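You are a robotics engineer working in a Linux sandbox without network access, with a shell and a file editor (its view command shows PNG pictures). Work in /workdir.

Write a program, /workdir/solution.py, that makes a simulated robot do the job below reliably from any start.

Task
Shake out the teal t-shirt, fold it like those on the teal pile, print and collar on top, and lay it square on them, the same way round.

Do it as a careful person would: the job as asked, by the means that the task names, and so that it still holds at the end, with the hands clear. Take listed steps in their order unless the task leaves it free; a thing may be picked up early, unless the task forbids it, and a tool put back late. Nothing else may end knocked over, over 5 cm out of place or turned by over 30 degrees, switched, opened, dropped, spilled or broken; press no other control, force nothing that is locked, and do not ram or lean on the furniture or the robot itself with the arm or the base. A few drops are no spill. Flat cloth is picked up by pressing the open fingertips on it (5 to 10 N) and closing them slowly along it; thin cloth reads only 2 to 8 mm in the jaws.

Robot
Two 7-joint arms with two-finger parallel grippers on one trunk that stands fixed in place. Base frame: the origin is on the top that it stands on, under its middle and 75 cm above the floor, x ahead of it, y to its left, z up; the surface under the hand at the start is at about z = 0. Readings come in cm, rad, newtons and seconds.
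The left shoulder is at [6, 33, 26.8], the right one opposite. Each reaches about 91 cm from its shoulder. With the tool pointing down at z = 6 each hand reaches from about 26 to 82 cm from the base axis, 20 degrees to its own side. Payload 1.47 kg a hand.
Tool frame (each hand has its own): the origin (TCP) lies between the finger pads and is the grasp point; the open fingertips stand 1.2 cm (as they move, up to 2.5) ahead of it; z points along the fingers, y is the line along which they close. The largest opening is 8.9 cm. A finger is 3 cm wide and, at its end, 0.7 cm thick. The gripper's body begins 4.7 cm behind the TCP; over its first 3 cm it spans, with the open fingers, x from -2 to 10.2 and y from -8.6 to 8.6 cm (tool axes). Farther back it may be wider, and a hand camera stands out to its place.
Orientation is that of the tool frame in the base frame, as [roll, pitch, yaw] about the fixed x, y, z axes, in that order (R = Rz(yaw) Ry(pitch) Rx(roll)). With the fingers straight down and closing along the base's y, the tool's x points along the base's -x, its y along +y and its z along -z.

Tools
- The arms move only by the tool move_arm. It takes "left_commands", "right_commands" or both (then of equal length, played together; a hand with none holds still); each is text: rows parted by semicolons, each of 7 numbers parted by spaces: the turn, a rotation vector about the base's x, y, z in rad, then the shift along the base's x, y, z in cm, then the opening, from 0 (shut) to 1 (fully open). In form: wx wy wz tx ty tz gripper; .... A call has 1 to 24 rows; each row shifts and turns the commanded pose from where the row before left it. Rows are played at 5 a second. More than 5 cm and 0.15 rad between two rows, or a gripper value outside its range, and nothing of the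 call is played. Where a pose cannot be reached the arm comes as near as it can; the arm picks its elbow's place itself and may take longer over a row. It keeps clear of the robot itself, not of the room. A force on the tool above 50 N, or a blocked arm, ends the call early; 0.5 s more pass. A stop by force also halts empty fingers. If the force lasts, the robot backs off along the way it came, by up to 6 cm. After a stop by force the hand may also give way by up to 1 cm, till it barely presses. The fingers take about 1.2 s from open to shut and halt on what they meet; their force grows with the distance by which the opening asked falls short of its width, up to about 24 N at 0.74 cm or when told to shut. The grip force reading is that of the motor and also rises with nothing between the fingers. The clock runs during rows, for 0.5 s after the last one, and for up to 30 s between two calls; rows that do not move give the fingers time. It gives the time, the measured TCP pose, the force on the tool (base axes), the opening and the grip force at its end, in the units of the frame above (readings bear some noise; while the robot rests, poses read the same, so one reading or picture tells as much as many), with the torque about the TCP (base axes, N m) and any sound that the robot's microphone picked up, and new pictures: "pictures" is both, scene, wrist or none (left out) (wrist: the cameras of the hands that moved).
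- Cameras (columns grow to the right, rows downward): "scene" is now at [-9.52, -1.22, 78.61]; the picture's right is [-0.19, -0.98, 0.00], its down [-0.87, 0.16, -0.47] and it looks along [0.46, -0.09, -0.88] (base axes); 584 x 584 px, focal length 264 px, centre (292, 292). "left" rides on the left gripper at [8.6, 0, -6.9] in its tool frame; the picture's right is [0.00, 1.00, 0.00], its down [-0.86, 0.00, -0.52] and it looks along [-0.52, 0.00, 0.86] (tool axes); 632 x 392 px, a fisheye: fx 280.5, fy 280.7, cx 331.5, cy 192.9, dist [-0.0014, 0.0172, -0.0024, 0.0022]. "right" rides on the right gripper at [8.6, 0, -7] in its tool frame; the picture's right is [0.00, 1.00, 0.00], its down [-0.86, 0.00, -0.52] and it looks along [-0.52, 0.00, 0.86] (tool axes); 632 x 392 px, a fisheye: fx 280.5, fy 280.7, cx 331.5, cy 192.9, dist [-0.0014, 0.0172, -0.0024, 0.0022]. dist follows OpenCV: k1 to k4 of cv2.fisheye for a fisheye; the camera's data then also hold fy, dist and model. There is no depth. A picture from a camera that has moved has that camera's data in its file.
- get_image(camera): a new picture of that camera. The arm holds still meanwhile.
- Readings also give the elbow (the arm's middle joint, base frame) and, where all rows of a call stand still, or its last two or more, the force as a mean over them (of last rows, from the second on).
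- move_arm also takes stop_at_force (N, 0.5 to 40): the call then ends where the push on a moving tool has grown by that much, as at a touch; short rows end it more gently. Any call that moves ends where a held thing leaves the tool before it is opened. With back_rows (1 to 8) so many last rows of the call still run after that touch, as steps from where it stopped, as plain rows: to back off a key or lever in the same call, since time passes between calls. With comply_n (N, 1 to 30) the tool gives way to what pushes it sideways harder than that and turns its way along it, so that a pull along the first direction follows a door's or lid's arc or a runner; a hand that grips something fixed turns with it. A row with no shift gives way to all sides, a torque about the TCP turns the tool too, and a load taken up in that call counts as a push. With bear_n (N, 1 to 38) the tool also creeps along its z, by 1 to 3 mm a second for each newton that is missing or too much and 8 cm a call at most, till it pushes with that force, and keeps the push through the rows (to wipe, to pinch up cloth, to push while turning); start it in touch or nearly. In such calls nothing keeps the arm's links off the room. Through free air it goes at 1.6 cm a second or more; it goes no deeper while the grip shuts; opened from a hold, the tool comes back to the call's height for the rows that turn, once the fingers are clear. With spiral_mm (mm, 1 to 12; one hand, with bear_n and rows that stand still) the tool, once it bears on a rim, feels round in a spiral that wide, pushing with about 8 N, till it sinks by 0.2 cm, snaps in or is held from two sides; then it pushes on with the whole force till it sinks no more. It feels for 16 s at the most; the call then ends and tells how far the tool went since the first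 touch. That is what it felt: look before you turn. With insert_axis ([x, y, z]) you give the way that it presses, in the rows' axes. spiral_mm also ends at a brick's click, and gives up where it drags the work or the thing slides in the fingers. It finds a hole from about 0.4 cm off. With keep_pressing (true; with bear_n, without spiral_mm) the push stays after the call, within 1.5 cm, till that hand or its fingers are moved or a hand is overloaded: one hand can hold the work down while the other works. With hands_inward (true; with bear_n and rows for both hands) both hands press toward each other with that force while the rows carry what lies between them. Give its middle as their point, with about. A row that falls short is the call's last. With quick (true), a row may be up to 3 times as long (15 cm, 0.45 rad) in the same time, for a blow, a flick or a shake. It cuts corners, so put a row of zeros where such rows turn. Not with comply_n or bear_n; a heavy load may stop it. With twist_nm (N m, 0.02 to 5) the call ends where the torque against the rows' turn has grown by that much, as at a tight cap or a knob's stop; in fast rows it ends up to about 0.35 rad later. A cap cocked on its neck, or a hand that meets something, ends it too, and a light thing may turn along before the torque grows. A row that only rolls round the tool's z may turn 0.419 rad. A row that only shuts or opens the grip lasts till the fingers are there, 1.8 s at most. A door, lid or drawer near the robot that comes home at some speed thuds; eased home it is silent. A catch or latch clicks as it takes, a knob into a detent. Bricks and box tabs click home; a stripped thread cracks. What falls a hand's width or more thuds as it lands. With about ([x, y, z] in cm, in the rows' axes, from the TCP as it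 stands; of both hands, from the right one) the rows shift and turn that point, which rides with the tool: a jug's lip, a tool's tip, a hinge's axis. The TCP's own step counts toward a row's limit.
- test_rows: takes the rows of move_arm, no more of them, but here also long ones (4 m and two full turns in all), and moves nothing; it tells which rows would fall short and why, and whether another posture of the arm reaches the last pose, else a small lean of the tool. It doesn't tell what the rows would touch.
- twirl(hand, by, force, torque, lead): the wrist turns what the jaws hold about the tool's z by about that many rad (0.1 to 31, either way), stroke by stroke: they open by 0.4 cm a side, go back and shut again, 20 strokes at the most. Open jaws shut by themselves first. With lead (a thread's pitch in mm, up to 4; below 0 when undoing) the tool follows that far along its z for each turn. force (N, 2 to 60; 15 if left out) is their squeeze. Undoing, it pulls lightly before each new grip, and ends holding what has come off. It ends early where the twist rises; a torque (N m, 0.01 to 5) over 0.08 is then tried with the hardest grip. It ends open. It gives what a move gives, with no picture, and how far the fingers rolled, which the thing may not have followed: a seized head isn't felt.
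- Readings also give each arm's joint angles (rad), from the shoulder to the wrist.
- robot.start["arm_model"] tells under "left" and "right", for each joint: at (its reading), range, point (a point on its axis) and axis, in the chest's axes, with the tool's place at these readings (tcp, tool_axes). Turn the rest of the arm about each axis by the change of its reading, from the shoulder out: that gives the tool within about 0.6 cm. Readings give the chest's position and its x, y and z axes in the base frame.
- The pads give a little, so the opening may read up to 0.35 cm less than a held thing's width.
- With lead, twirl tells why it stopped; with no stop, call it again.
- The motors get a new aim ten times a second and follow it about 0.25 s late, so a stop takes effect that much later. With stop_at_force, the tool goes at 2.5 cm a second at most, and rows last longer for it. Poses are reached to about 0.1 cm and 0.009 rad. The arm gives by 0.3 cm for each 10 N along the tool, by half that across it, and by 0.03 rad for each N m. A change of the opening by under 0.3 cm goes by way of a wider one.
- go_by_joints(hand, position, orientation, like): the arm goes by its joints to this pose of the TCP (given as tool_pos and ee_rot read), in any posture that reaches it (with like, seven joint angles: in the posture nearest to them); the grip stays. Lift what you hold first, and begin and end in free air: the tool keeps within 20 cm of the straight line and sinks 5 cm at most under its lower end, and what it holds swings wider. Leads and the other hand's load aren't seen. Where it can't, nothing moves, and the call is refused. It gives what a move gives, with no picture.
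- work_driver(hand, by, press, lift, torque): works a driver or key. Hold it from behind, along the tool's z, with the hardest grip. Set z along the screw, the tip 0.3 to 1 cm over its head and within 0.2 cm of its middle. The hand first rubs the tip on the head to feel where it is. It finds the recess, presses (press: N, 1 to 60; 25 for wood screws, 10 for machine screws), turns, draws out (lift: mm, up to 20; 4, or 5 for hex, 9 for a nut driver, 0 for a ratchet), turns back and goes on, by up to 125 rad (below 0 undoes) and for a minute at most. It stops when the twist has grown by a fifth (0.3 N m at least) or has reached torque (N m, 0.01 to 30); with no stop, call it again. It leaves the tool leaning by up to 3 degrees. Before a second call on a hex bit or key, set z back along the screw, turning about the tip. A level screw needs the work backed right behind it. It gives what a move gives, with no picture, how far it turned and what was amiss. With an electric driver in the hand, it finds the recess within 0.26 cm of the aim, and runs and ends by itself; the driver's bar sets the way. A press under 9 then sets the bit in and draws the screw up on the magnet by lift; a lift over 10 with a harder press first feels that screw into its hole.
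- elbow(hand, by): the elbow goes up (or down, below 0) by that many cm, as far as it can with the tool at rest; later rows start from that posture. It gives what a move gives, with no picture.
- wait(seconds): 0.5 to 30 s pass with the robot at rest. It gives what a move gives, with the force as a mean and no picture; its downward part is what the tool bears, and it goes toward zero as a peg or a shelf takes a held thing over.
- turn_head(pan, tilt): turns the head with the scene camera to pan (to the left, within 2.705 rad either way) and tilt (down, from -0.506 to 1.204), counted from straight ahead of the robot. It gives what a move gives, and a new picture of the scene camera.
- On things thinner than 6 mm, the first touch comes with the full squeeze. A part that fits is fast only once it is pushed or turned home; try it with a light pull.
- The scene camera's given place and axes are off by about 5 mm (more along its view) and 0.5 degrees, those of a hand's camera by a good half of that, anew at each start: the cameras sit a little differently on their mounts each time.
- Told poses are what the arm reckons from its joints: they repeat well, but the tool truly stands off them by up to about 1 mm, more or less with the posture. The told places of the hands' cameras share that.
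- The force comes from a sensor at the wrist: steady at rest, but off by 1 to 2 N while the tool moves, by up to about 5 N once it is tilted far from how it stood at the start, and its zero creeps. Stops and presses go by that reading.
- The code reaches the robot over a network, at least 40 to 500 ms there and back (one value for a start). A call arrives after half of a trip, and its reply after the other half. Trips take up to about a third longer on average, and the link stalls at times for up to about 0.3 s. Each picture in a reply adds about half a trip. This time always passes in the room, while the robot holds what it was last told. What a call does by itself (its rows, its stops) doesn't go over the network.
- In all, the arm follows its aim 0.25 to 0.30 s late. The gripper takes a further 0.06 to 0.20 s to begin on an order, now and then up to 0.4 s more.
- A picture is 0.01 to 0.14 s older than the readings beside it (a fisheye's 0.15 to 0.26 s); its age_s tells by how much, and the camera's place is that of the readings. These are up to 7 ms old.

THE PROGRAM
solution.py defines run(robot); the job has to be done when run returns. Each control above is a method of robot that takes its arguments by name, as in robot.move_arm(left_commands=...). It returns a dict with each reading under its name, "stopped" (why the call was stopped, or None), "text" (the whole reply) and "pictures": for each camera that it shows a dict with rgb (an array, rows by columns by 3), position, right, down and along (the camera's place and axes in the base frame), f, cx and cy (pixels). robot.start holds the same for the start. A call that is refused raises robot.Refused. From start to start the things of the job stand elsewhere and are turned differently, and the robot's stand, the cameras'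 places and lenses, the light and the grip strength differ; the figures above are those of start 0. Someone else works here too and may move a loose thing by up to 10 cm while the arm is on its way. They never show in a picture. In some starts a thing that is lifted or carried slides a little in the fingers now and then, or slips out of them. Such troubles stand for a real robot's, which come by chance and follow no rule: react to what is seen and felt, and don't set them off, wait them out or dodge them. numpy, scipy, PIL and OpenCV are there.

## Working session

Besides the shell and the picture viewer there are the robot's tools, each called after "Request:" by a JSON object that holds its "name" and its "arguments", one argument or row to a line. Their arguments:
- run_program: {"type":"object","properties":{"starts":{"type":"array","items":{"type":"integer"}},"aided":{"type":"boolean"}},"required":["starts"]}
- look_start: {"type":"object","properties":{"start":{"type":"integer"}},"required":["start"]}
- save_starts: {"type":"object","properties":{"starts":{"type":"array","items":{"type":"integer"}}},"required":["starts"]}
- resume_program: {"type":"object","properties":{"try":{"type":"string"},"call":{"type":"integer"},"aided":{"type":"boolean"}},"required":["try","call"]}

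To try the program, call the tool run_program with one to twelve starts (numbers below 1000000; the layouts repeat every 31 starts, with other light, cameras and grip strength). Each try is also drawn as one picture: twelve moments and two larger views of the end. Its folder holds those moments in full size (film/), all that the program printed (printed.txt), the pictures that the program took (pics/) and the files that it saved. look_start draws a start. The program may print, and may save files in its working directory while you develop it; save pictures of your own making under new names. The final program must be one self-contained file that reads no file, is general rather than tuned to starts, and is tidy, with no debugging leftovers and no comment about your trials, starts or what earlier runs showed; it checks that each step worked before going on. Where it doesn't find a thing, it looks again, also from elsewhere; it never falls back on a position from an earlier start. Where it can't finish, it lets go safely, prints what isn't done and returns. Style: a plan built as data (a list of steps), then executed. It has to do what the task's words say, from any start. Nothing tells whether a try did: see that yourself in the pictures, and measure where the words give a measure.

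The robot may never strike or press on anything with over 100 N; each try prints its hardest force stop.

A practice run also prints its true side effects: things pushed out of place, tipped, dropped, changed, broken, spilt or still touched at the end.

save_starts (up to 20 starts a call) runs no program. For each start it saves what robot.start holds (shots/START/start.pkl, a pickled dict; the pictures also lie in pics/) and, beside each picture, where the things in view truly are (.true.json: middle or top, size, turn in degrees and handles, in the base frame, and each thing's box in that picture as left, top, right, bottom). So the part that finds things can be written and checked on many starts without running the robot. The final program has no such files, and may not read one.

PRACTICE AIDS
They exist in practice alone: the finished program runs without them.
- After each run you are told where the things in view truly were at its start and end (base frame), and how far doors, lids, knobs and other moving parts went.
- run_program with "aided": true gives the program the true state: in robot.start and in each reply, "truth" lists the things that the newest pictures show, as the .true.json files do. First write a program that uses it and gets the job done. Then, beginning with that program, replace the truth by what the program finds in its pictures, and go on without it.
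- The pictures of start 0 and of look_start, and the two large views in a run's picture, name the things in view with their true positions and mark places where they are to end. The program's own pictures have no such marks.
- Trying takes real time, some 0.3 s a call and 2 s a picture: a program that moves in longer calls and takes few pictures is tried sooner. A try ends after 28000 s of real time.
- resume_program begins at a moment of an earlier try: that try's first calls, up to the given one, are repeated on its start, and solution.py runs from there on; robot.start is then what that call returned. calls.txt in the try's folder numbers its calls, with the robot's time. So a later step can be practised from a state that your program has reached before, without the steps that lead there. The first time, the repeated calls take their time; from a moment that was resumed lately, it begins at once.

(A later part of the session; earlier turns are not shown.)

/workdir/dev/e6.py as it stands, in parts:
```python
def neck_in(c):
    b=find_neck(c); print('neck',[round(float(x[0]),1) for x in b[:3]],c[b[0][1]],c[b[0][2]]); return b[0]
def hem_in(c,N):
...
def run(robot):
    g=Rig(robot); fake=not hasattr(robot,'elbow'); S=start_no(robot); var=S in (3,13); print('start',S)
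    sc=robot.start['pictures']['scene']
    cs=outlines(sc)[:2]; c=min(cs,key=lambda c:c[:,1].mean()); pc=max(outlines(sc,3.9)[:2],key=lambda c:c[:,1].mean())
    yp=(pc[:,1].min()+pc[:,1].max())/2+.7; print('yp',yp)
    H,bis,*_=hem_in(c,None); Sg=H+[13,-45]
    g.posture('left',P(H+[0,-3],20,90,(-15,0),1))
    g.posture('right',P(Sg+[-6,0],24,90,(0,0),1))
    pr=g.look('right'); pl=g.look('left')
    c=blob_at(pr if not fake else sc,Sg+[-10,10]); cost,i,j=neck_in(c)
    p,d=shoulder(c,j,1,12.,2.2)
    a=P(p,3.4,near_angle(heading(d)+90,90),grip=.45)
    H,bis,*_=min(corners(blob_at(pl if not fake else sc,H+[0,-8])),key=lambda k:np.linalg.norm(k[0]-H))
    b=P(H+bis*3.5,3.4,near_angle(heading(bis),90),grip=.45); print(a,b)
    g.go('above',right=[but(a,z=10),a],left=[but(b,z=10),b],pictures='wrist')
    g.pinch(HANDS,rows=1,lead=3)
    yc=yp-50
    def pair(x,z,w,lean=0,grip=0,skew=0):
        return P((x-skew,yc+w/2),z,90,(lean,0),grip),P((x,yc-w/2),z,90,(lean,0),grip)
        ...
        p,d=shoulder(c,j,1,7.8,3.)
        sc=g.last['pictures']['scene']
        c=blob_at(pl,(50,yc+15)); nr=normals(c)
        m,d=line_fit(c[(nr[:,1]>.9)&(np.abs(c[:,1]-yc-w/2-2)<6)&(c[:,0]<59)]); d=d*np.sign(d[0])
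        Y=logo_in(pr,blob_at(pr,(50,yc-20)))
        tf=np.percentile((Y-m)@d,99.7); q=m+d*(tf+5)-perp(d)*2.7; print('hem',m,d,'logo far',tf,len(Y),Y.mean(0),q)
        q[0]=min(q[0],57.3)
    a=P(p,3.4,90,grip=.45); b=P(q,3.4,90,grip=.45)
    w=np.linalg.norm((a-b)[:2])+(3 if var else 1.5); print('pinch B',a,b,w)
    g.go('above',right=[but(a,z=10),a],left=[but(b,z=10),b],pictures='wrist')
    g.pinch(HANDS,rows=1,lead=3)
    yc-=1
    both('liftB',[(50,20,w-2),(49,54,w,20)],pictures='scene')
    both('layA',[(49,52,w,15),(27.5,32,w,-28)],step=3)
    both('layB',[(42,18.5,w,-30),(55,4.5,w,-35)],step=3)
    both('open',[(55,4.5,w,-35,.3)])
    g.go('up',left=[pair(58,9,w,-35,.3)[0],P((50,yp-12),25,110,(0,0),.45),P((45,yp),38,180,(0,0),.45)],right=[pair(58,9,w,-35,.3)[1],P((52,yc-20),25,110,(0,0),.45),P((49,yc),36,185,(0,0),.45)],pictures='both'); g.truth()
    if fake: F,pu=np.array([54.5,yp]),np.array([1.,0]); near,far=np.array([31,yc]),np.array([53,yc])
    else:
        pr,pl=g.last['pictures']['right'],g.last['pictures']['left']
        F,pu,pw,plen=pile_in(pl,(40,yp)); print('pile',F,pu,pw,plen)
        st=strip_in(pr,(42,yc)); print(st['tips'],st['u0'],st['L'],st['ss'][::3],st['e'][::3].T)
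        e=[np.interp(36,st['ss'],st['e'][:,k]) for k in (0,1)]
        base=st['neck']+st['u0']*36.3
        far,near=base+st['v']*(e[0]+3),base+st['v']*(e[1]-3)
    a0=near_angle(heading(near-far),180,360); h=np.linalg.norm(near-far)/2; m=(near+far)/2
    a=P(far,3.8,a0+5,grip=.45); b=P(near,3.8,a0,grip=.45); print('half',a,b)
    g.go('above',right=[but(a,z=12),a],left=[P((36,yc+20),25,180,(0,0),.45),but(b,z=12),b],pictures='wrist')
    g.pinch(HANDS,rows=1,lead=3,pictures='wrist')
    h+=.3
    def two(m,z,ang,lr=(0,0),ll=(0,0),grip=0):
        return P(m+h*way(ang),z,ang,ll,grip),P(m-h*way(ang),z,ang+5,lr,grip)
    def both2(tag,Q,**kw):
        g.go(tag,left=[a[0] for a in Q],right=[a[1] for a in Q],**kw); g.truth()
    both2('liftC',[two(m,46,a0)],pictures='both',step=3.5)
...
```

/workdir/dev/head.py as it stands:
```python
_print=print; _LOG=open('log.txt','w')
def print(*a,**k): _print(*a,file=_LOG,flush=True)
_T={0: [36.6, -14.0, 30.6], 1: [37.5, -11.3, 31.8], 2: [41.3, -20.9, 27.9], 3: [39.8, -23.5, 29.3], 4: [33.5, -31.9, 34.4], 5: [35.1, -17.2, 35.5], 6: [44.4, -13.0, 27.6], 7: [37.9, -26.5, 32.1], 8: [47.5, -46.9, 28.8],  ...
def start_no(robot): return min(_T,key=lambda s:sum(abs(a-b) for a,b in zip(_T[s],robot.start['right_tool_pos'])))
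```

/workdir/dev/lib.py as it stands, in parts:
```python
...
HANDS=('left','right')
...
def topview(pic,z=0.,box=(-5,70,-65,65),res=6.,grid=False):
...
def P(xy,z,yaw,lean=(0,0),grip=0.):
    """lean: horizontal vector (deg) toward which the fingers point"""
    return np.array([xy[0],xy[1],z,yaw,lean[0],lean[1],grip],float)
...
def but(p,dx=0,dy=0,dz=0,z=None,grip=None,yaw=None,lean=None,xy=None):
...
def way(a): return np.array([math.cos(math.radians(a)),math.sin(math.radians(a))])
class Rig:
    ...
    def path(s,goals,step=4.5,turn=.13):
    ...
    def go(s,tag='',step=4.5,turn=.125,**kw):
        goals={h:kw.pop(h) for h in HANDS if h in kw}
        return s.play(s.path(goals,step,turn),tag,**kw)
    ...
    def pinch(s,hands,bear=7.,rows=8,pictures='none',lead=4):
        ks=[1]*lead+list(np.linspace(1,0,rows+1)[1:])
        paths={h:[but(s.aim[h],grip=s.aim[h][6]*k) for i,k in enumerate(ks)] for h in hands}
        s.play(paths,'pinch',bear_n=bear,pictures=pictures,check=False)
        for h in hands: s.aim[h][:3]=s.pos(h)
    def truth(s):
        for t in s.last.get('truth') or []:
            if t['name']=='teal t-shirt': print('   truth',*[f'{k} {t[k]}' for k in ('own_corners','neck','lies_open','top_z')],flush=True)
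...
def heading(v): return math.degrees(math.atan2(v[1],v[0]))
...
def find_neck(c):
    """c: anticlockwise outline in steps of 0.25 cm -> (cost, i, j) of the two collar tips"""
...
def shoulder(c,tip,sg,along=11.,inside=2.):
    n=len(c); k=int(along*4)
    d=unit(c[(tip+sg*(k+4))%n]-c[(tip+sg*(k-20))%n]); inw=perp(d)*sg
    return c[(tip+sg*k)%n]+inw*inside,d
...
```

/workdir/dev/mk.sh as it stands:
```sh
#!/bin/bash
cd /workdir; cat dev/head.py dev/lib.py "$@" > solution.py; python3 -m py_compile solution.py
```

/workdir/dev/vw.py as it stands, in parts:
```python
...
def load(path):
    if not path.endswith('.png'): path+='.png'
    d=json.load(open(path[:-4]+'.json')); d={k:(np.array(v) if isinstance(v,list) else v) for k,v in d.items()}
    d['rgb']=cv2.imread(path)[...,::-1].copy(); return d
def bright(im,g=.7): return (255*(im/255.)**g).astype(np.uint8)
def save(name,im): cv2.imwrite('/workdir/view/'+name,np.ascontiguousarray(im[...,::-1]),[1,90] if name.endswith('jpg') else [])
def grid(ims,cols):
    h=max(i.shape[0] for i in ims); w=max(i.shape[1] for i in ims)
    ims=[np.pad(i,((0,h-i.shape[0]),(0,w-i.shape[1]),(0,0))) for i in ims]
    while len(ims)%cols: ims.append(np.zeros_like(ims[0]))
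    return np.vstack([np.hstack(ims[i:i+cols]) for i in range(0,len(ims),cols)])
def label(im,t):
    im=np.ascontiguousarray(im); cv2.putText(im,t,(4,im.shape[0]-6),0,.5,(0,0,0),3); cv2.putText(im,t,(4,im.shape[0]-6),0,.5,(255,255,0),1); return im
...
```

View /workdir/view/v.jpg

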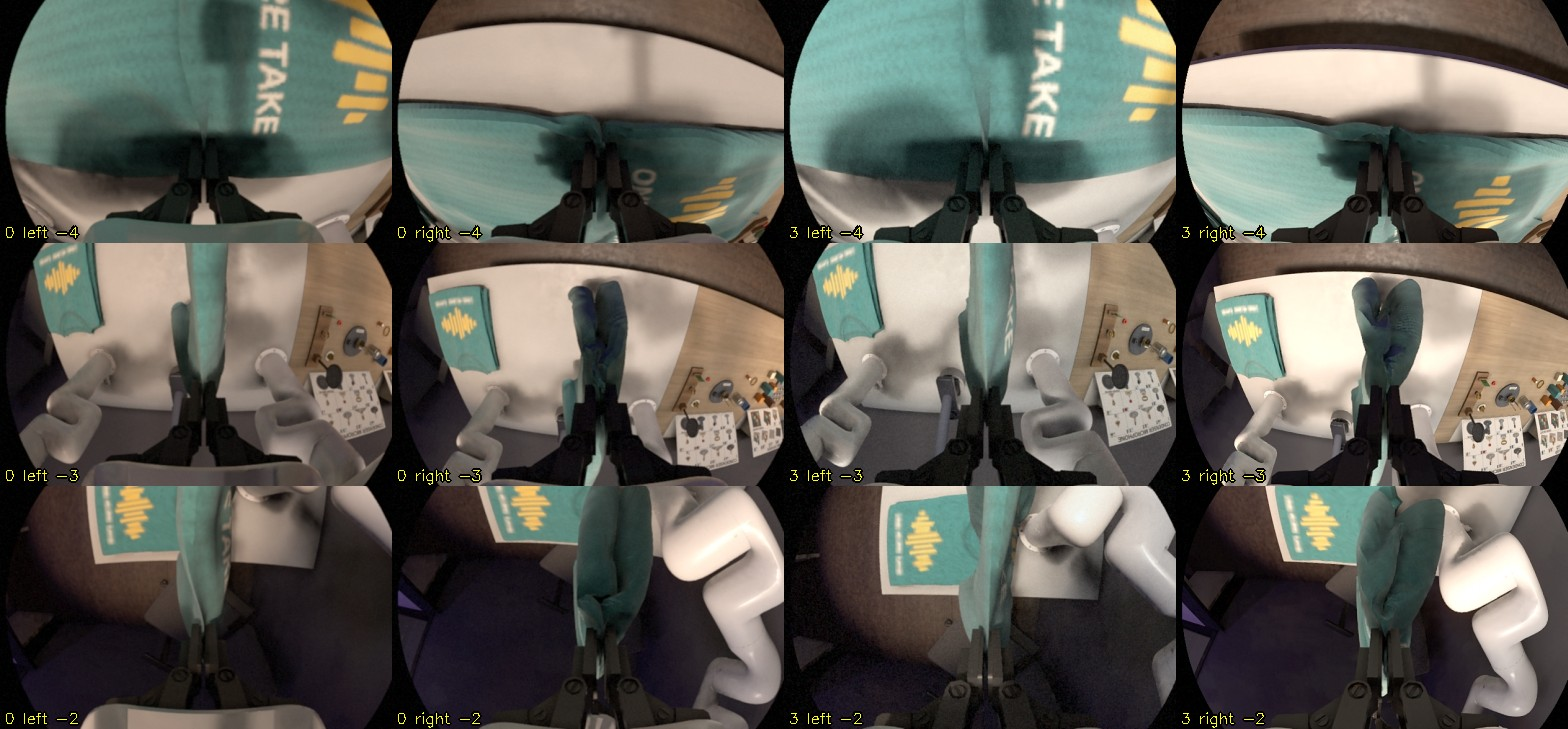

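```bash
cd /workdir; python3 - <<'E'
s=open('dev/e6.py').read()
s=s.replace("""def neck_in(c):
    b=find_neck(c);""","""def neck_in(c,near):
    b=[k for k in find_neck(c) if np.linalg.norm((c[k[1]]+c[k[2]])/2-near)<16];""")
s=s.replace("cost,i,j=neck_in(c)\n    p,d=shoulder(c,j,1,12.,2.2)","cost,i,j=neck_in(c,H+[-6,-45])\n    p,d=shoulder(c,j,1,12.,2.2)")
s=s.replace("cost,i,j=neck_in(c)\n        p,d=shoulder(c,j,1,7.8,3.)","cost,i,j=neck_in(c,np.array([37,yc-35]))\n        p,d=shoulder(c,j,1,7.8,3.)")
s=s.replace("var=S in (3,13); print('start',S)","""var=False
    OP,BEAR,ROWS,INS={0:(.45,10,4,3),1:(.7,7,1,3),2:(.7,10,6,3),3:(.7,14,1,3),4:(.45,14,1,3),5:(.9,10,1,3),6:(.45,7,6,3),7:(.6,10,1,2),8:(.6,10,1,4),9:(.6,20,3,3),10:(.6,5,3,3),11:(.3,10,3,3)}[S]
    print('start',S,OP,BEAR,ROWS,INS)""")
s=s.replace("(3 if var else 1.5)","2")
s=s.replace("(e[0]+3)","(e[0]+INS)").replace("(e[1]-3)","(e[1]-INS)")
a=s.index("    a=P(far,3.8")
s=s[:a]+'''    a=P(far,3.8,a0+5,grip=OP); b=P(near,3.8,a0,grip=OP); print('half',a,b)
    g.go('above',right=[but(a,z=12),a],left=[P((36,yc+20),25,180,(0,0),OP),but(b,z=12),b])
    g.pinch(HANDS,rows=ROWS,lead=3,bear=BEAR,pictures='wrist')
    h+=.3
    def two(m,z,ang,ln=0,rr=0,grip=0):
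        r=way(ang); n=way(ang+90)
        return P(m+h*r,z,ang,ln*n,grip),P(m-h*r,z,ang+5,rr*r,grip)
    def both2(tag,Q,**kw):
        g.go(tag,left=[a[0] for a in Q],right=[a[1] for a in Q],**kw); g.truth()
    up=OP*4.4
    both2('liftC',[two(m+[0,2],18,a0,20),two(m+[0,6],46-up,a0,30)],pictures='both',step=3.5)
    a1=heading(pu)+90; ly=float(np.clip(2.4*(F[1]-h-17),0,32))
    both2('carry',[two(np.array([40,(m[1]+F[1])/2]),47-up,(a0+a1)/2,30,10),two(F-pu*31,46.5-up,a1,38,25),two(F-pu*35,43-up,a1,38,25)],pictures='both',step=3)
    end=two(F-pu*(up*.6),8.8,a1,30,ly)
    both2('layC',[two(F-pu*19,26-up/2,a1,38,25),end],pictures='both',step=2.5)
    op=[but(p,grip=.3) for p in end]
    both2('open',[op])
    g.go('up',left=[but(op[0],dz=6,dx=3),P((45,yp),38,130,(0,0),.45),P((45,yp),38,180,(0,0),.45)],right=[but(op[1],dz=5,dy=-3),P((45,yp-35),30,95,(0,0),.45)],pictures='both'); g.truth()
'''
open('dev/e7.py','w').write(s)
E
dev/mk.sh dev/vis.py dev/e7.py; cd /tmp; for s in 0 8; do python3 /workdir/dev/fake.py $s; sed -n '/^half/,$p' log.txt| cut -c1-190  | sed 's/F\[0. 0. 0.\]//g'; done; for s in 1 2 3 4 5 6 7 9 10 11; do python3 /workdir/dev/fake.py $s 2>&1 | grep -v q7 | tail -1; done
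```

```text
   !! right short 2.1 q7 1.71 q4 0.66
   !! right short 0.0 q7 2.79 q4 1.29
   !! right short 0.0 q7 2.75 q4 1.43
half [ 53.    -8.97   3.8  185.     0.     0.     0.45] [ 31.    -8.97   3.8  180.     0.     0.     0.45]
[48.2/1] above: l[31.  -9.   3.8] w3.99  e[14 20 52] q4 2.17 q7 1.0 r[53.  -9.   3.8] w3.99  e[ 22 -25  51] q4 2.01 q7 0.4 
[50.4/1] pinch: l[31.  -9.   3.8] w0.43  e[14 20 52] q4 2.17 q7 1.0 r[53.  -9.   3.8] w0.43  e[ 22 -25  51] q4 2.01 q7 0.4 
[53.8/1] liftC: l[30.7 -3.  44. ] w0.43  e[ 1 38 56] q4 2.01 q7 0.7 r[53.3 -3.  44. ] w0.43  e[ 22 -23  50] q4 0.72 q7 0.5 
[60.2/1] carry: l[19.5 53.3 41. ] w0.43  e[ 1 30 56] q4 1.93 q7 -2.3 r[19.5 30.7 41. ] w0.43  e[  9 -20  53] q4 1.29 q7 2.8 
[65.0/1] layC: l[53.3 53.3  8.8] w0.43  e[28 41 45] q4 1.41 q7 -1.8 r[53.3 30.7  8.8] w0.43  e[ 25 -12  36] q4 0.94 q7 2.0 
[66.0/1] open: l[53.3 53.3  8.8] w2.66  e[28 41 45] q4 1.41 q7 -1.8 r[53.3 30.7  8.8] w2.66  e[ 25 -12  36] q4 0.94 q7 2.0 
[70.0/1] up: l[45. 42. 38.] w3.99  e[ 4 32 56] q4 1.87 q7 -0.2 r[45.  7. 30.] w3.99  e[ 15 -24  53] q4 1.48 q7 2.3 
   !! right short 0.0 q7 2.71 q4 1.77
   !! right short 0.0 q7 2.67 q4 1.88
half [ 53.   -19.22   3.8  185.     0.     0.     0.6 ] [ 31.   -19.22   3.8  180.     0.     0.     0.6 ]
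[48.2/1] above: l[ 31.  -19.2   3.8] w5.32  e[15 14 48] q4 1.77 q7 1.1 r[ 53.  -19.2   3.8] w5.32  e[ 21 -29  52] q4 2.17 q7 0.2 
[49.8/1] pinch: l[ 31.  -19.2   3.8] w0.43  e[15 14 48] q4 1.77 q7 1.1 r[ 53.  -19.2   3.8] w0.43  e[ 21 -29  52] q4 2.17 q7 0.2 
[53.2/1] liftC: l[ 30.7 -13.2  43.4] w0.43  e[ 6 33 57] q4 1.81 q7 0.9 r[ 53.3 -13.2  43.4] w0.43  e[ 16 -29  54] q4 1.18 q7 0.3 
[59.6/1] carry: l[19.5 43.1 40.4] w0.43  e[-3 30 55] q4 2.04 q7 -2.0 r[19.5 20.5 40.4] w0.43  e[  7 -30  56] q4 1.77 q7 2.7 
[64.2/1] layC: l[52.9 43.1  8.8] w0.43  e[27 37 48] q4 1.58 q7 -1.7 r[52.9 20.5  8.8] w0.43  e[ 24 -13  40] q4 1.08 q7 2.2 
[65.2/1] open: l[52.9 43.1  8.8] w2.66  e[27 37 48] q4 1.58 q7 -1.7 r[52.9 20.5  8.8] w2.66  e[ 24 -13  40] q4 1.08 q7 2.2 
[69.2/1] up: l[45.  31.8 38. ] w3.99  e[ 3 33 56] q4 1.90 q7 0.0 r[45.  -3.2 30. ] w3.99  e[ 11 -29  56] q4 1.79 q7 2.1 
<run_path>.Trouble: carry
<run_path>.Trouble: carry
<run_path>.Trouble: carry
IndexError: list index out of range
```

```bash
cd /workdir; python3 - <<'E'
s=open('dev/e7.py').read()
s=s.replace("[two(m+[0,2],18,a0,20),two(m+[0,6],46-up,a0,30)]","[two(m+[-1,1],18,a0,20),two(np.array([m[0]-3,max(m[1],-12)]),46-up,a0,30)]")
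s=s.replace("two(np.array([40,(m[1]+F[1])/2]),47-up,(a0+a1)/2,30,10)","two(np.array([33,(m[1]+F[1])/2-3]),46.5-up,(a0+a1)/2,30,20)")
open('dev/e7.py','w').write(s)
E
dev/mk.sh dev/vis.py dev/e7.py; cd /tmp; for s in 0 1 2 3 4 5 6 7 8 10 11; do python3 /workdir/dev/fake.py $s 2>&1 | grep -v "short 0.0" | tail -1; done
```

```text
(no output)
```

Request:
{"name": "run_program", "arguments": {
  "starts": [0,1,2,3,4,5,6,7,8,9,10,11],
  "aided": true
}}

```text
start 0: the program ran to its end; ended at 96 s after 26 calls; force stops 0; side effects: none; picture: runs/011_start0/film.png
truly, at the start (base frame, cm): teal t-shirt middle [28.2, -5.0, 2.1], its own corners (two of the hem, then the upper outer ends) [[20.6, -2.0, 0.2], [31.6, 18.3, 0.2], [49.4, -16.7, 1.8], [11.9, 2.9, 0.3]], the middle of its top edge [25.8, -26.5, 0.2], 40% lying open; folded teal t-shirt middle [36.6, 41.4, 2.9], turned 91.0 degrees; folded teal t-shirt middle [34.9, 40.9, 0.9], turned 89.0 degrees
truly, at the end (base frame, cm): teal t-shirt middle [35.6, 42.7, 4.9], its own corners (two of the hem, then the upper outer ends) [[22.2, 29.0, 4.6], [22.4, 55.7, 0.8], [21.4, 54.9, 4.9], [28.1, 41.4, 4.5]], the middle of its top edge [17.6, 37.6, 3.6], 34% lying open; folded teal t-shirt middle [36.7, 41.4, 2.9], turned 91.0 degrees; folded teal t-shirt middle [34.9, 40.9, 0.9], turned 89.0 degrees

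start 1: the program ran to its end; ended at 85 s after 26 calls; force stops 0; side effects: none; picture: runs/011_start1/film.png
truly, at the start (base frame, cm): teal t-shirt middle [29.8, -4.7, 2.1], its own corners (two of the hem, then the upper outer ends) [[22.7, -0.7, 0.2], [36.4, 17.8, 0.2], [49.2, -19.3, 1.8], [14.8, 5.4, 0.3]], the middle of its top edge [24.4, -25.7, 0.2], 40% lying open; folded teal t-shirt middle [36.6, 41.4, 2.9], turned 91.0 degrees; folded teal t-shirt middle [34.9, 40.9, 0.9], turned 89.0 degrees
truly, at the end (base frame, cm): teal t-shirt middle [37.8, 41.7, 5.3], its own corners (two of the hem, then the upper outer ends) [[24.5, 29.1, 4.1], [22.4, 50.4, 4.3], [27.2, 42.5, 5.7], [30.1, 40.7, 4.6]], the middle of its top edge [20.0, 39.8, 4.1], 30% lying open; folded teal t-shirt middle [36.7, 41.4, 2.9], turned 91.0 degrees; folded teal t-shirt middle [34.9, 40.9, 0.9], turned 89.0 degrees

start 2: the program ran to its end; ended at 90 s after 25 calls; force stops 0; side effects: none; picture: runs/011_start2/film.png
truly, at the start (base frame, cm): teal t-shirt middle [31.5, -2.5, 2.1], its own corners (two of the hem, then the upper outer ends) [[23.8, 0.3, 0.2], [34.3, 20.8, 0.2], [53.0, -13.8, 1.8], [15.0, 5.0, 0.3]], the middle of its top edge [29.6, -24.1, 0.2], 40% lying open; folded teal t-shirt middle [36.7, 41.4, 2.9], turned 91.0 degrees; folded teal t-shirt middle [34.9, 40.9, 0.9], turned 89.0 degrees; circuit card middle [26.9, -51.5, 4.0], turned 90.0 degrees; microphone capsule middle [19.8, -51.5, 3.4], turned 90.0 degrees
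truly, at the end (base frame, cm): teal t-shirt middle [37.4, 42.1, 5.1], its own corners (two of the hem, then the upper outer ends) [[24.3, 33.1, 4.2], [23.7, 47.7, 5.0], [26.8, 43.0, 4.7], [31.4, 42.0, 5.4]], the middle of its top edge [18.8, 40.1, 4.1], 31% lying open; folded teal t-shirt middle [36.7, 41.4, 2.9], turned 91.0 degrees; folded teal t-shirt middle [34.9, 40.9, 0.9], turned 89.0 degrees

start 3: the program ran to its end; ended at 86 s after 25 calls; force stops 0; side effects: none; picture: runs/011_start3/film.png
truly, at the start (base frame, cm): teal t-shirt middle [31.1, -9.8, 2.1], its own corners (two of the hem, then the upper outer ends) [[24.2, -5.3, 0.2], [39.1, 12.3, 0.2], [49.5, -25.6, 1.8], [16.7, 1.2, 0.3]], the middle of its top edge [24.4, -30.4, 0.2], 40% lying open; folded teal t-shirt middle [36.7, 36.4, 2.9], turned 91.0 degrees; folded teal t-shirt middle [34.9, 35.9, 0.9], turned 89.0 degrees; circuit card middle [26.9, -56.5, 4.0], turned 90.0 degrees
truly, at the end (base frame, cm): teal t-shirt middle [38.4, 36.5, 5.1], its own corners (two of the hem, then the upper outer ends) [[24.0, 23.9, 4.1], [22.4, 42.8, 4.8], [30.4, 36.6, 4.4], [29.2, 36.4, 5.7]], the middle of its top edge [21.3, 34.8, 4.1], 29% lying open; folded teal t-shirt middle [36.7, 36.4, 2.9], turned 91.0 degrees; folded teal t-shirt middle [34.9, 35.9, 0.9], turned 89.0 degrees

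start 4: the program ran to its end; ended at 82 s after 25 calls; force stops 0; side effects: none; picture: runs/011_start4/film.png
truly, at the start (base frame, cm): teal t-shirt middle [32.4, -14.6, 2.1], its own corners (two of the hem, then the upper outer ends) [[24.9, -11.2, 0.2], [37.0, 8.5, 0.2], [53.0, -27.4, 1.8], [16.5, -5.8, 0.3]], the middle of its top edge [28.9, -36.0, 0.2], 40% lying open; folded teal t-shirt middle [36.7, 31.4, 2.9], turned 91.0 degrees; folded teal t-shirt middle [34.9, 30.9, 0.9], turned 89.0 degrees; circuit card middle [26.9, -61.5, 4.0], turned 90.0 degrees; pop screen middle [9.5, -61.5, 10.3], turned 90.0 degrees; microphone capsule middle [19.8, -61.5, 3.4], turned 90.0 degrees
truly, at the end (base frame, cm): teal t-shirt middle [36.0, 32.6, 4.9], its own corners (two of the hem, then the upper outer ends) [[25.4, 16.7, 5.9], [26.5, 45.4, 0.2], [22.3, 45.8, 3.8], [26.7, 25.2, 4.4]], the middle of its top edge [20.3, 27.8, 4.1], 33% lying open; folded teal t-shirt middle [36.7, 31.4, 2.9], turned 91.0 degrees; folded teal t-shirt middle [34.9, 30.9, 0.9], turned 89.0 degrees

start 5: the program ran to its end; ended at 83 s after 26 calls; force stops 0; side effects: none; picture: runs/011_start5/film.png
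truly, at the start (base frame, cm): teal t-shirt middle [30.2, -4.7, 2.1], its own corners (two of the hem, then the upper outer ends) [[22.3, -2.3, 0.2], [31.7, 18.8, 0.2], [52.3, -14.6, 1.8], [13.3, 1.9, 0.3]], the middle of its top edge [29.6, -26.3, 0.2], 40% lying open; folded teal t-shirt middle [36.6, 41.4, 2.9], turned 91.0 degrees; folded teal t-shirt middle [34.9, 40.9, 0.9], turned 89.0 degrees
truly, at the end (base frame, cm): teal t-shirt middle [38.7, 41.3, 5.4], its own corners (two of the hem, then the upper outer ends) [[26.5, 31.6, 4.2], [27.1, 46.8, 4.9], [25.6, 43.5, 4.2], [31.0, 39.8, 4.5]], the middle of its top edge [20.0, 39.7, 4.1], 30% lying open; folded teal t-shirt middle [36.7, 41.4, 2.9], turned 91.0 degrees; folded teal t-shirt middle [34.9, 40.9, 0.9], turned 89.0 degrees

start 6: the program ran to its end; ended at 94 s after 26 calls; force stops 0; side effects: none; picture: runs/011_start6/film.png
truly, at the start (base frame, cm): teal t-shirt middle [29.4, -3.2, 2.1], its own corners (two of the hem, then the upper outer ends) [[21.6, -0.4, 0.2], [32.0, 20.2, 0.2], [50.9, -14.2, 1.8], [12.8, 4.3, 0.3]], the middle of its top edge [27.7, -24.8, 0.2], 40% lying open; folded teal t-shirt middle [36.7, 41.4, 2.9], turned 91.0 degrees; folded teal t-shirt middle [34.9, 40.9, 0.9], turned 89.0 degrees
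truly, at the end (base frame, cm): teal t-shirt middle [37.1, 42.5, 5.1], its own corners (two of the hem, then the upper outer ends) [[25.5, 26.8, 4.2], [23.7, 54.5, 4.8], [24.9, 47.7, 4.9], [26.9, 38.1, 4.6]], the middle of its top edge [19.3, 40.9, 4.1], 32% lying open; folded teal t-shirt middle [36.7, 41.4, 2.9], turned 91.0 degrees; folded teal t-shirt middle [34.9, 40.9, 0.9], turned 89.0 degrees

start 7: the program ran to its end; ended at 88 s after 25 calls; force stops 0; side effects: none; picture: runs/011_start7/film.png
truly, at the start (base frame, cm): teal t-shirt middle [31.8, -11.7, 2.1], its own corners (two of the hem, then the upper outer ends) [[24.7, -7.6, 0.2], [38.5, 10.8, 0.2], [51.1, -26.4, 1.8], [16.8, -1.5, 0.3]], the middle of its top edge [26.3, -32.7, 0.2], 40% lying open; folded teal t-shirt middle [36.7, 36.4, 2.9], turned 91.0 degrees; folded teal t-shirt middle [34.9, 35.9, 0.9], turned 89.0 degrees; circuit card middle [26.9, -56.5, 4.0], turned 90.0 degrees
truly, at the end (base frame, cm): teal t-shirt middle [36.9, 37.2, 5.1], its own corners (two of the hem, then the upper outer ends) [[24.6, 26.5, 4.5], [22.2, 47.3, 5.9], [26.2, 41.1, 4.5], [29.5, 34.9, 4.4]], the middle of its top edge [18.6, 35.5, 4.1], 32% lying open; folded teal t-shirt middle [36.7, 36.4, 2.9], turned 91.0 degrees; folded teal t-shirt middle [34.9, 35.9, 0.9], turned 89.0 degrees

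start 8: the program crashed; ended at 57 s after 19 calls; force stops 0; side effects: studio tee is still touched; picture: runs/011_start8/film.png
truly, at the start (base frame, cm): teal t-shirt middle [32.7, -13.0, 2.1], its own corners (two of the hem, then the upper outer ends) [[25.5, -8.9, 0.2], [39.2, 9.7, 0.2], [52.2, -27.4, 1.8], [17.6, -2.9, 0.3]], the middle of its top edge [27.5, -34.0, 0.2], 40% lying open; circuit card middle [26.9, -61.5, 4.0], turned 90.0 degrees; microphone capsule middle [19.8, -61.5, 3.4], turned 90.0 degrees; folded teal t-shirt middle [36.7, 31.4, 2.9], turned 91.0 degrees; folded teal t-shirt middle [34.9, 30.9, 0.9], turned 89.0 degrees; pop screen middle [9.5, -61.5, 10.3], turned 90.0 degrees; rubber damper middle [24.0, -70.0, 0.5], turned 90.0 degrees; parts rack middle [17.0, -61.5, 2.2], turned 90.0 degrees
truly, at the end (base frame, cm): teal t-shirt middle [41.1, -23.1, 0.7], its own corners (two of the hem, then the upper outer ends) [[47.9, 13.4, 1.3], [35.8, 11.8, 0.2], [47.1, -39.3, 0.1], [34.8, -41.1, 0.5]], the middle of its top edge [41.5, -53.9, 0.2], 53% lying open
Traceback (most recent call last):
  File "solution.py", line 303, in run
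    g.go('above',right=[but(a,z=12),a],left=[P((36,yc+20),25,180,(0,0),OP),but(b,z=12),b])
    ~~~~^^^^^^^^^^^^^^^^^^^^^^^^^^^^^^^^^^^^^^^^^^^^^^^^^^^^^^^^^^^^^^^^^^^^^^^^^^^^^^^^^^
  File "solution.py", line 115, in go
    return s.play(s.path(goals,step,turn),tag,**kw)
           ~~~~~~^^^^^^^^^^^^^^^^^^^^^^^^^^^^^^^^^^
  File "solution.py", line 101, in play
    s.say(tag); print(off,s.last['text'][-600:]); raise Trouble(tag)
                                                  ^^^^^^^^^^^^^^^^^^
<run_path>.Trouble: above

start 9: the program crashed; ended at 66 s after 21 calls; force stops 0; side effects: studio tee is still touched; picture: runs/011_start9/film.png
truly, at the start (base frame, cm): teal t-shirt middle [30.5, -14.4, 2.1], its own corners (two of the hem, then the upper outer ends) [[22.6, -12.1, 0.2], [31.5, 9.1, 0.2], [52.8, -24.0, 1.8], [13.4, -8.1, 0.3]], the middle of its top edge [30.3, -36.1, 0.2], 40% lying open; folded teal t-shirt middle [36.6, 31.4, 2.9], turned 91.0 degrees; folded teal t-shirt middle [34.9, 30.9, 0.9], turned 89.0 degrees; circuit card middle [26.9, -61.5, 4.0], turned 90.0 degrees; microphone capsule middle [19.8, -61.5, 3.4], turned 90.0 degrees; parts rack middle [17.0, -61.5, 2.2], turned 90.0 degrees
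truly, at the end (base frame, cm): teal t-shirt middle [37.3, -12.9, 24.8], its own corners (two of the hem, then the upper outer ends) [[46.5, -9.8, 8.6], [30.7, -12.0, 8.8], [37.3, -12.5, 16.5], [34.5, -14.8, 16.0]], the middle of its top edge [36.7, -15.2, 7.3], 7% lying open
Traceback (most recent call last):
  File "solution.py", line 312, in run
    both2('liftC',[two(m+[-1,1],18,a0,20),two(np.array([m[0]-3,max(m[1],-12)]),46-up,a0,30)],pictures='both',step=3.5)
    ~~~~~^^^^^^^^^^^^^^^^^^^^^^^^^^^^^^^^^^^^^^^^^^^^^^^^^^^^^^^^^^^^^^^^^^^^^^^^^^^^^^^^^^^^^^^^^^^^^^^^^^^^^^^^^^^^^
  File "solution.py", line 310, in both2
    g.go(tag,left=[a[0] for a in Q],right=[a[1] for a in Q],**kw); g.truth()
    ~~~~^^^^^^^^^^^^^^^^^^^^^^^^^^^^^^^^^^^^^^^^^^^^^^^^^^^^^^^^^
  File "solution.py", line 115, in go
    return s.play(s.path(goals,step,turn),tag,**kw)
           ~~~~~~^^^^^^^^^^^^^^^^^^^^^^^^^^^^^^^^^^
  File "solution.py", line 101, in play
    s.say(tag); print(off,s.last['text'][-600:]); raise Trouble(tag)
                                                  ^^^^^^^^^^^^^^^^^^
<run_path>.Trouble: liftC

start 10: the program ran to its end; ended at 89 s after 26 calls; force stops 0; side effects: none; picture: runs/011_start10/film.png
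truly, at the start (base frame, cm): teal t-shirt middle [29.6, -4.5, 2.1], its own corners (two of the hem, then the upper outer ends) [[22.8, 0.1, 0.2], [37.8, 17.5, 0.2], [47.9, -20.4, 1.8], [15.3, 6.7, 0.3]], the middle of its top edge [22.8, -25.1, 0.2], 40% lying open; folded teal t-shirt middle [36.7, 41.4, 2.9], turned 91.0 degrees; folded teal t-shirt middle [34.9, 40.9, 0.9], turned 89.0 degrees
truly, at the end (base frame, cm): teal t-shirt middle [35.4, 44.3, 5.6], its own corners (two of the hem, then the upper outer ends) [[24.1, 38.1, 4.1], [20.6, 54.0, 2.8], [23.3, 49.4, 5.7], [24.7, 33.5, 4.8]], the middle of its top edge [15.6, 45.8, 3.3], 31% lying open; folded teal t-shirt middle [36.7, 41.4, 2.9], turned 91.0 degrees; folded teal t-shirt middle [34.9, 40.9, 0.9], turned 89.0 degrees

start 11: the program ran to its end; ended at 88 s after 25 calls; force stops 0; side effects: none; picture: runs/011_start11/film.png
truly, at the start (base frame, cm): teal t-shirt middle [30.6, -11.5, 2.1], its own corners (two of the hem, then the upper outer ends) [[23.2, -7.8, 0.2], [35.8, 11.5, 0.2], [50.9, -24.8, 1.8], [14.9, -2.3, 0.3]], the middle of its top edge [26.6, -32.7, 0.2], 41% lying open; folded teal t-shirt middle [36.6, 31.4, 2.9], turned 91.0 degrees; folded teal t-shirt middle [34.9, 30.9, 0.9], turned 89.0 degrees; circuit card middle [26.9, -61.5, 4.0], turned 90.0 degrees; microphone capsule middle [19.8, -61.5, 3.4], turned 90.0 degrees
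truly, at the end (base frame, cm): teal t-shirt middle [35.1, 31.5, 5.1], its own corners (two of the hem, then the upper outer ends) [[25.5, 16.6, 1.0], [27.9, 45.5, 0.2], [23.0, 38.9, 5.3], [23.3, 22.4, 5.4]], the middle of its top edge [16.1, 29.1, 4.0], 35% lying open; folded teal t-shirt middle [36.7, 31.4, 2.9], turned 91.0 degrees; folded teal t-shirt middle [34.9, 30.9, 0.9], turned 89.0 degrees
```

```bash
cd /workdir; for s in 0 1 2 3 4 5 6 7 8 9 10 11; do f=runs/011_start$s/log.txt; echo "$(head -1 $f) | $(grep 'pinch:\|liftC\|carry\|layC' $f | sed -E 's/^.*\] ([a-zA-Z]+):.* w([0-9.]+) .* w([0-9.]+) .*/\1 \2 \3/' | tr '\n' ';') $(tail -2 $f | head -1 | cut -c1-12) $(tail -1 $f | grep -o 'top_z.*')"; done; grep -A2 "^half" runs/011_start8/log.txt | cut -c1-330; grep -A1 "liftC" runs/011_start9/log.txt | cut -c1-330;  python3 - <<'E'
import sys; sys.path.insert(0,'/workdir/dev')
from vw import *
ims=[]
for s in (0,1,2,3,4,5,6,7,10,11):
    yp={3:36.4,7:36.4,4:31.4,11:31.4}.get(s,41.4)
    p=load(sorted(glob.glob(f'/workdir/runs/011_start{s}/pics/*left.png'))[-1])
    im=bright(topview(p,5,(12,60,yp-20,yp+20),7.5)).copy()
    cv2.rectangle(im,(int((20-14)*7.5),int((60-55)*7.5)),(int(34*7.5),int((60-18.3)*7.5)),(255,0,255),1)
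    ims.append(label(im,str(s)))
save('v.jpg',grid(ims,5))
E
```

```text
start 0 0.45 10 4 3 | pinch 0.32 0.41;pinch 0.36 0.36;pinch 0.32 0.64;liftC 0.28 0.64;carry 0.28 0.48;layC 0.28 0.48; [95.1/1831]  top_z 7.9
start 1 0.7 7 1 3 | pinch 0.20 0.41;pinch 0.43 0.41;pinch 0.64 0.64;liftC 0.61 0.64;carry 0.61 0.64;layC 0.61 0.64; [84.9/1694]  top_z 8.1
start 2 0.7 10 6 3 | pinch 0.28 0.40;pinch 0.40 0.48;pinch 0.76 0.76;liftC 0.72 0.72;carry 0.68 0.72;layC 0.68 0.72; [89.6/1724]  top_z 7.8
start 3 0.7 14 1 3 | pinch 0.32 0.48;pinch 0.36 0.36;pinch 0.80 0.68;liftC 0.76 0.64;carry 0.72 0.64;layC 0.72 0.64; [85.9/1714]  top_z 7.8
start 4 0.45 14 1 3 | pinch 0.29 0.45;pinch 0.35 0.35;pinch 0.32 0.45;liftC 0.29 0.45;carry 0.29 0.38;layC 0.29 0.38; [81.6/1663]  top_z 8.6
start 5 0.9 10 1 3 | pinch 0.21 0.36;pinch 0.32 0.36;pinch 0.76 0.76;liftC 0.72 0.72;carry 0.72 0.68;layC 0.72 0.72; [82.5/1682]  top_z 7.8
start 6 0.45 7 6 3 | pinch 0.24 0.38;pinch 0.45 0.35;pinch 0.77 0.77;liftC 0.59 0.73;carry 0.38 0.45;layC 0.38 0.45; [93.5/1846]  top_z 8.5
start 7 0.6 10 1 2 | pinch 0.28 0.55;pinch 0.32 0.44;pinch 0.64 0.69;liftC 0.48 0.69;carry 0.44 0.64;layC 0.44 0.64; [87.5/1769]  top_z 7.4
start 8 0.6 10 1 4 | pinch 0.24 0.48;pinch 0.41 0.36; chest axes:  
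start 9 0.6 20 3 3 | pinch 0.23 0.53;pinch 0.39 0.37;pinch 0.85 0.76;liftC 0.71 0.71; chest axes:  
start 10 0.6 5 3 3 | pinch 0.31 0.39;pinch 0.29 0.36;pinch 0.60 0.39;liftC 0.47 0.23;carry 0.44 0.23;layC 0.44 0.23; [88.5/1750]  top_z 9.0
start 11 0.3 10 3 3 | pinch 0.29 0.55;pinch 0.40 0.65;pinch 0.84 0.25;liftC 0.25 0.25;carry 0.25 0.25;layC 0.25 0.25; [87.5/1723]  top_z 9.1
half [ 51.42 -18.69   3.8  185.42   0.     0.     0.6 ] [ 31.57 -18.84   3.8  180.42   0.     0.     0.6 ]
[56.6/1276] above: l[ 32.  -17.5  13. ] w5.36 F[-0.1 -0.5 -0.3] e[19 21 50] q4 1.76 q7 1.3 r[ 51.4 -18.7   3.8] w5.36 F[-0.2 -0.2  0.1] e[ 20 -30  53] q4 2.22 q7 0.2 
{'left': (np.float64(9.300546975574703), 0.0063956246133218785), 'right': (np.float64(0.039236742844931206), 0.003997785385362325)} meet the other arm; short by 1.7 cm and 0.0 rad)
[65.5/1320] liftC: l[ 26.7 -11.5  42. ] w0.71 F[ 0.7 -0.6 -0.8] e[ 0 33 56] q4 1.94 q7 0.8 r[ 49.1 -12.1  42. ] w0.71 F[ 0.1  0.2 -1. ] e[ 13 -30  56] q4 1.39 q7 0.4 
{'left': (np.float64(1.5688522213213343), 0.022678708239946232), 'right': (np.float64(1.505774975765824), 0.018471585796714516)} , 1.115, 0.801]
```

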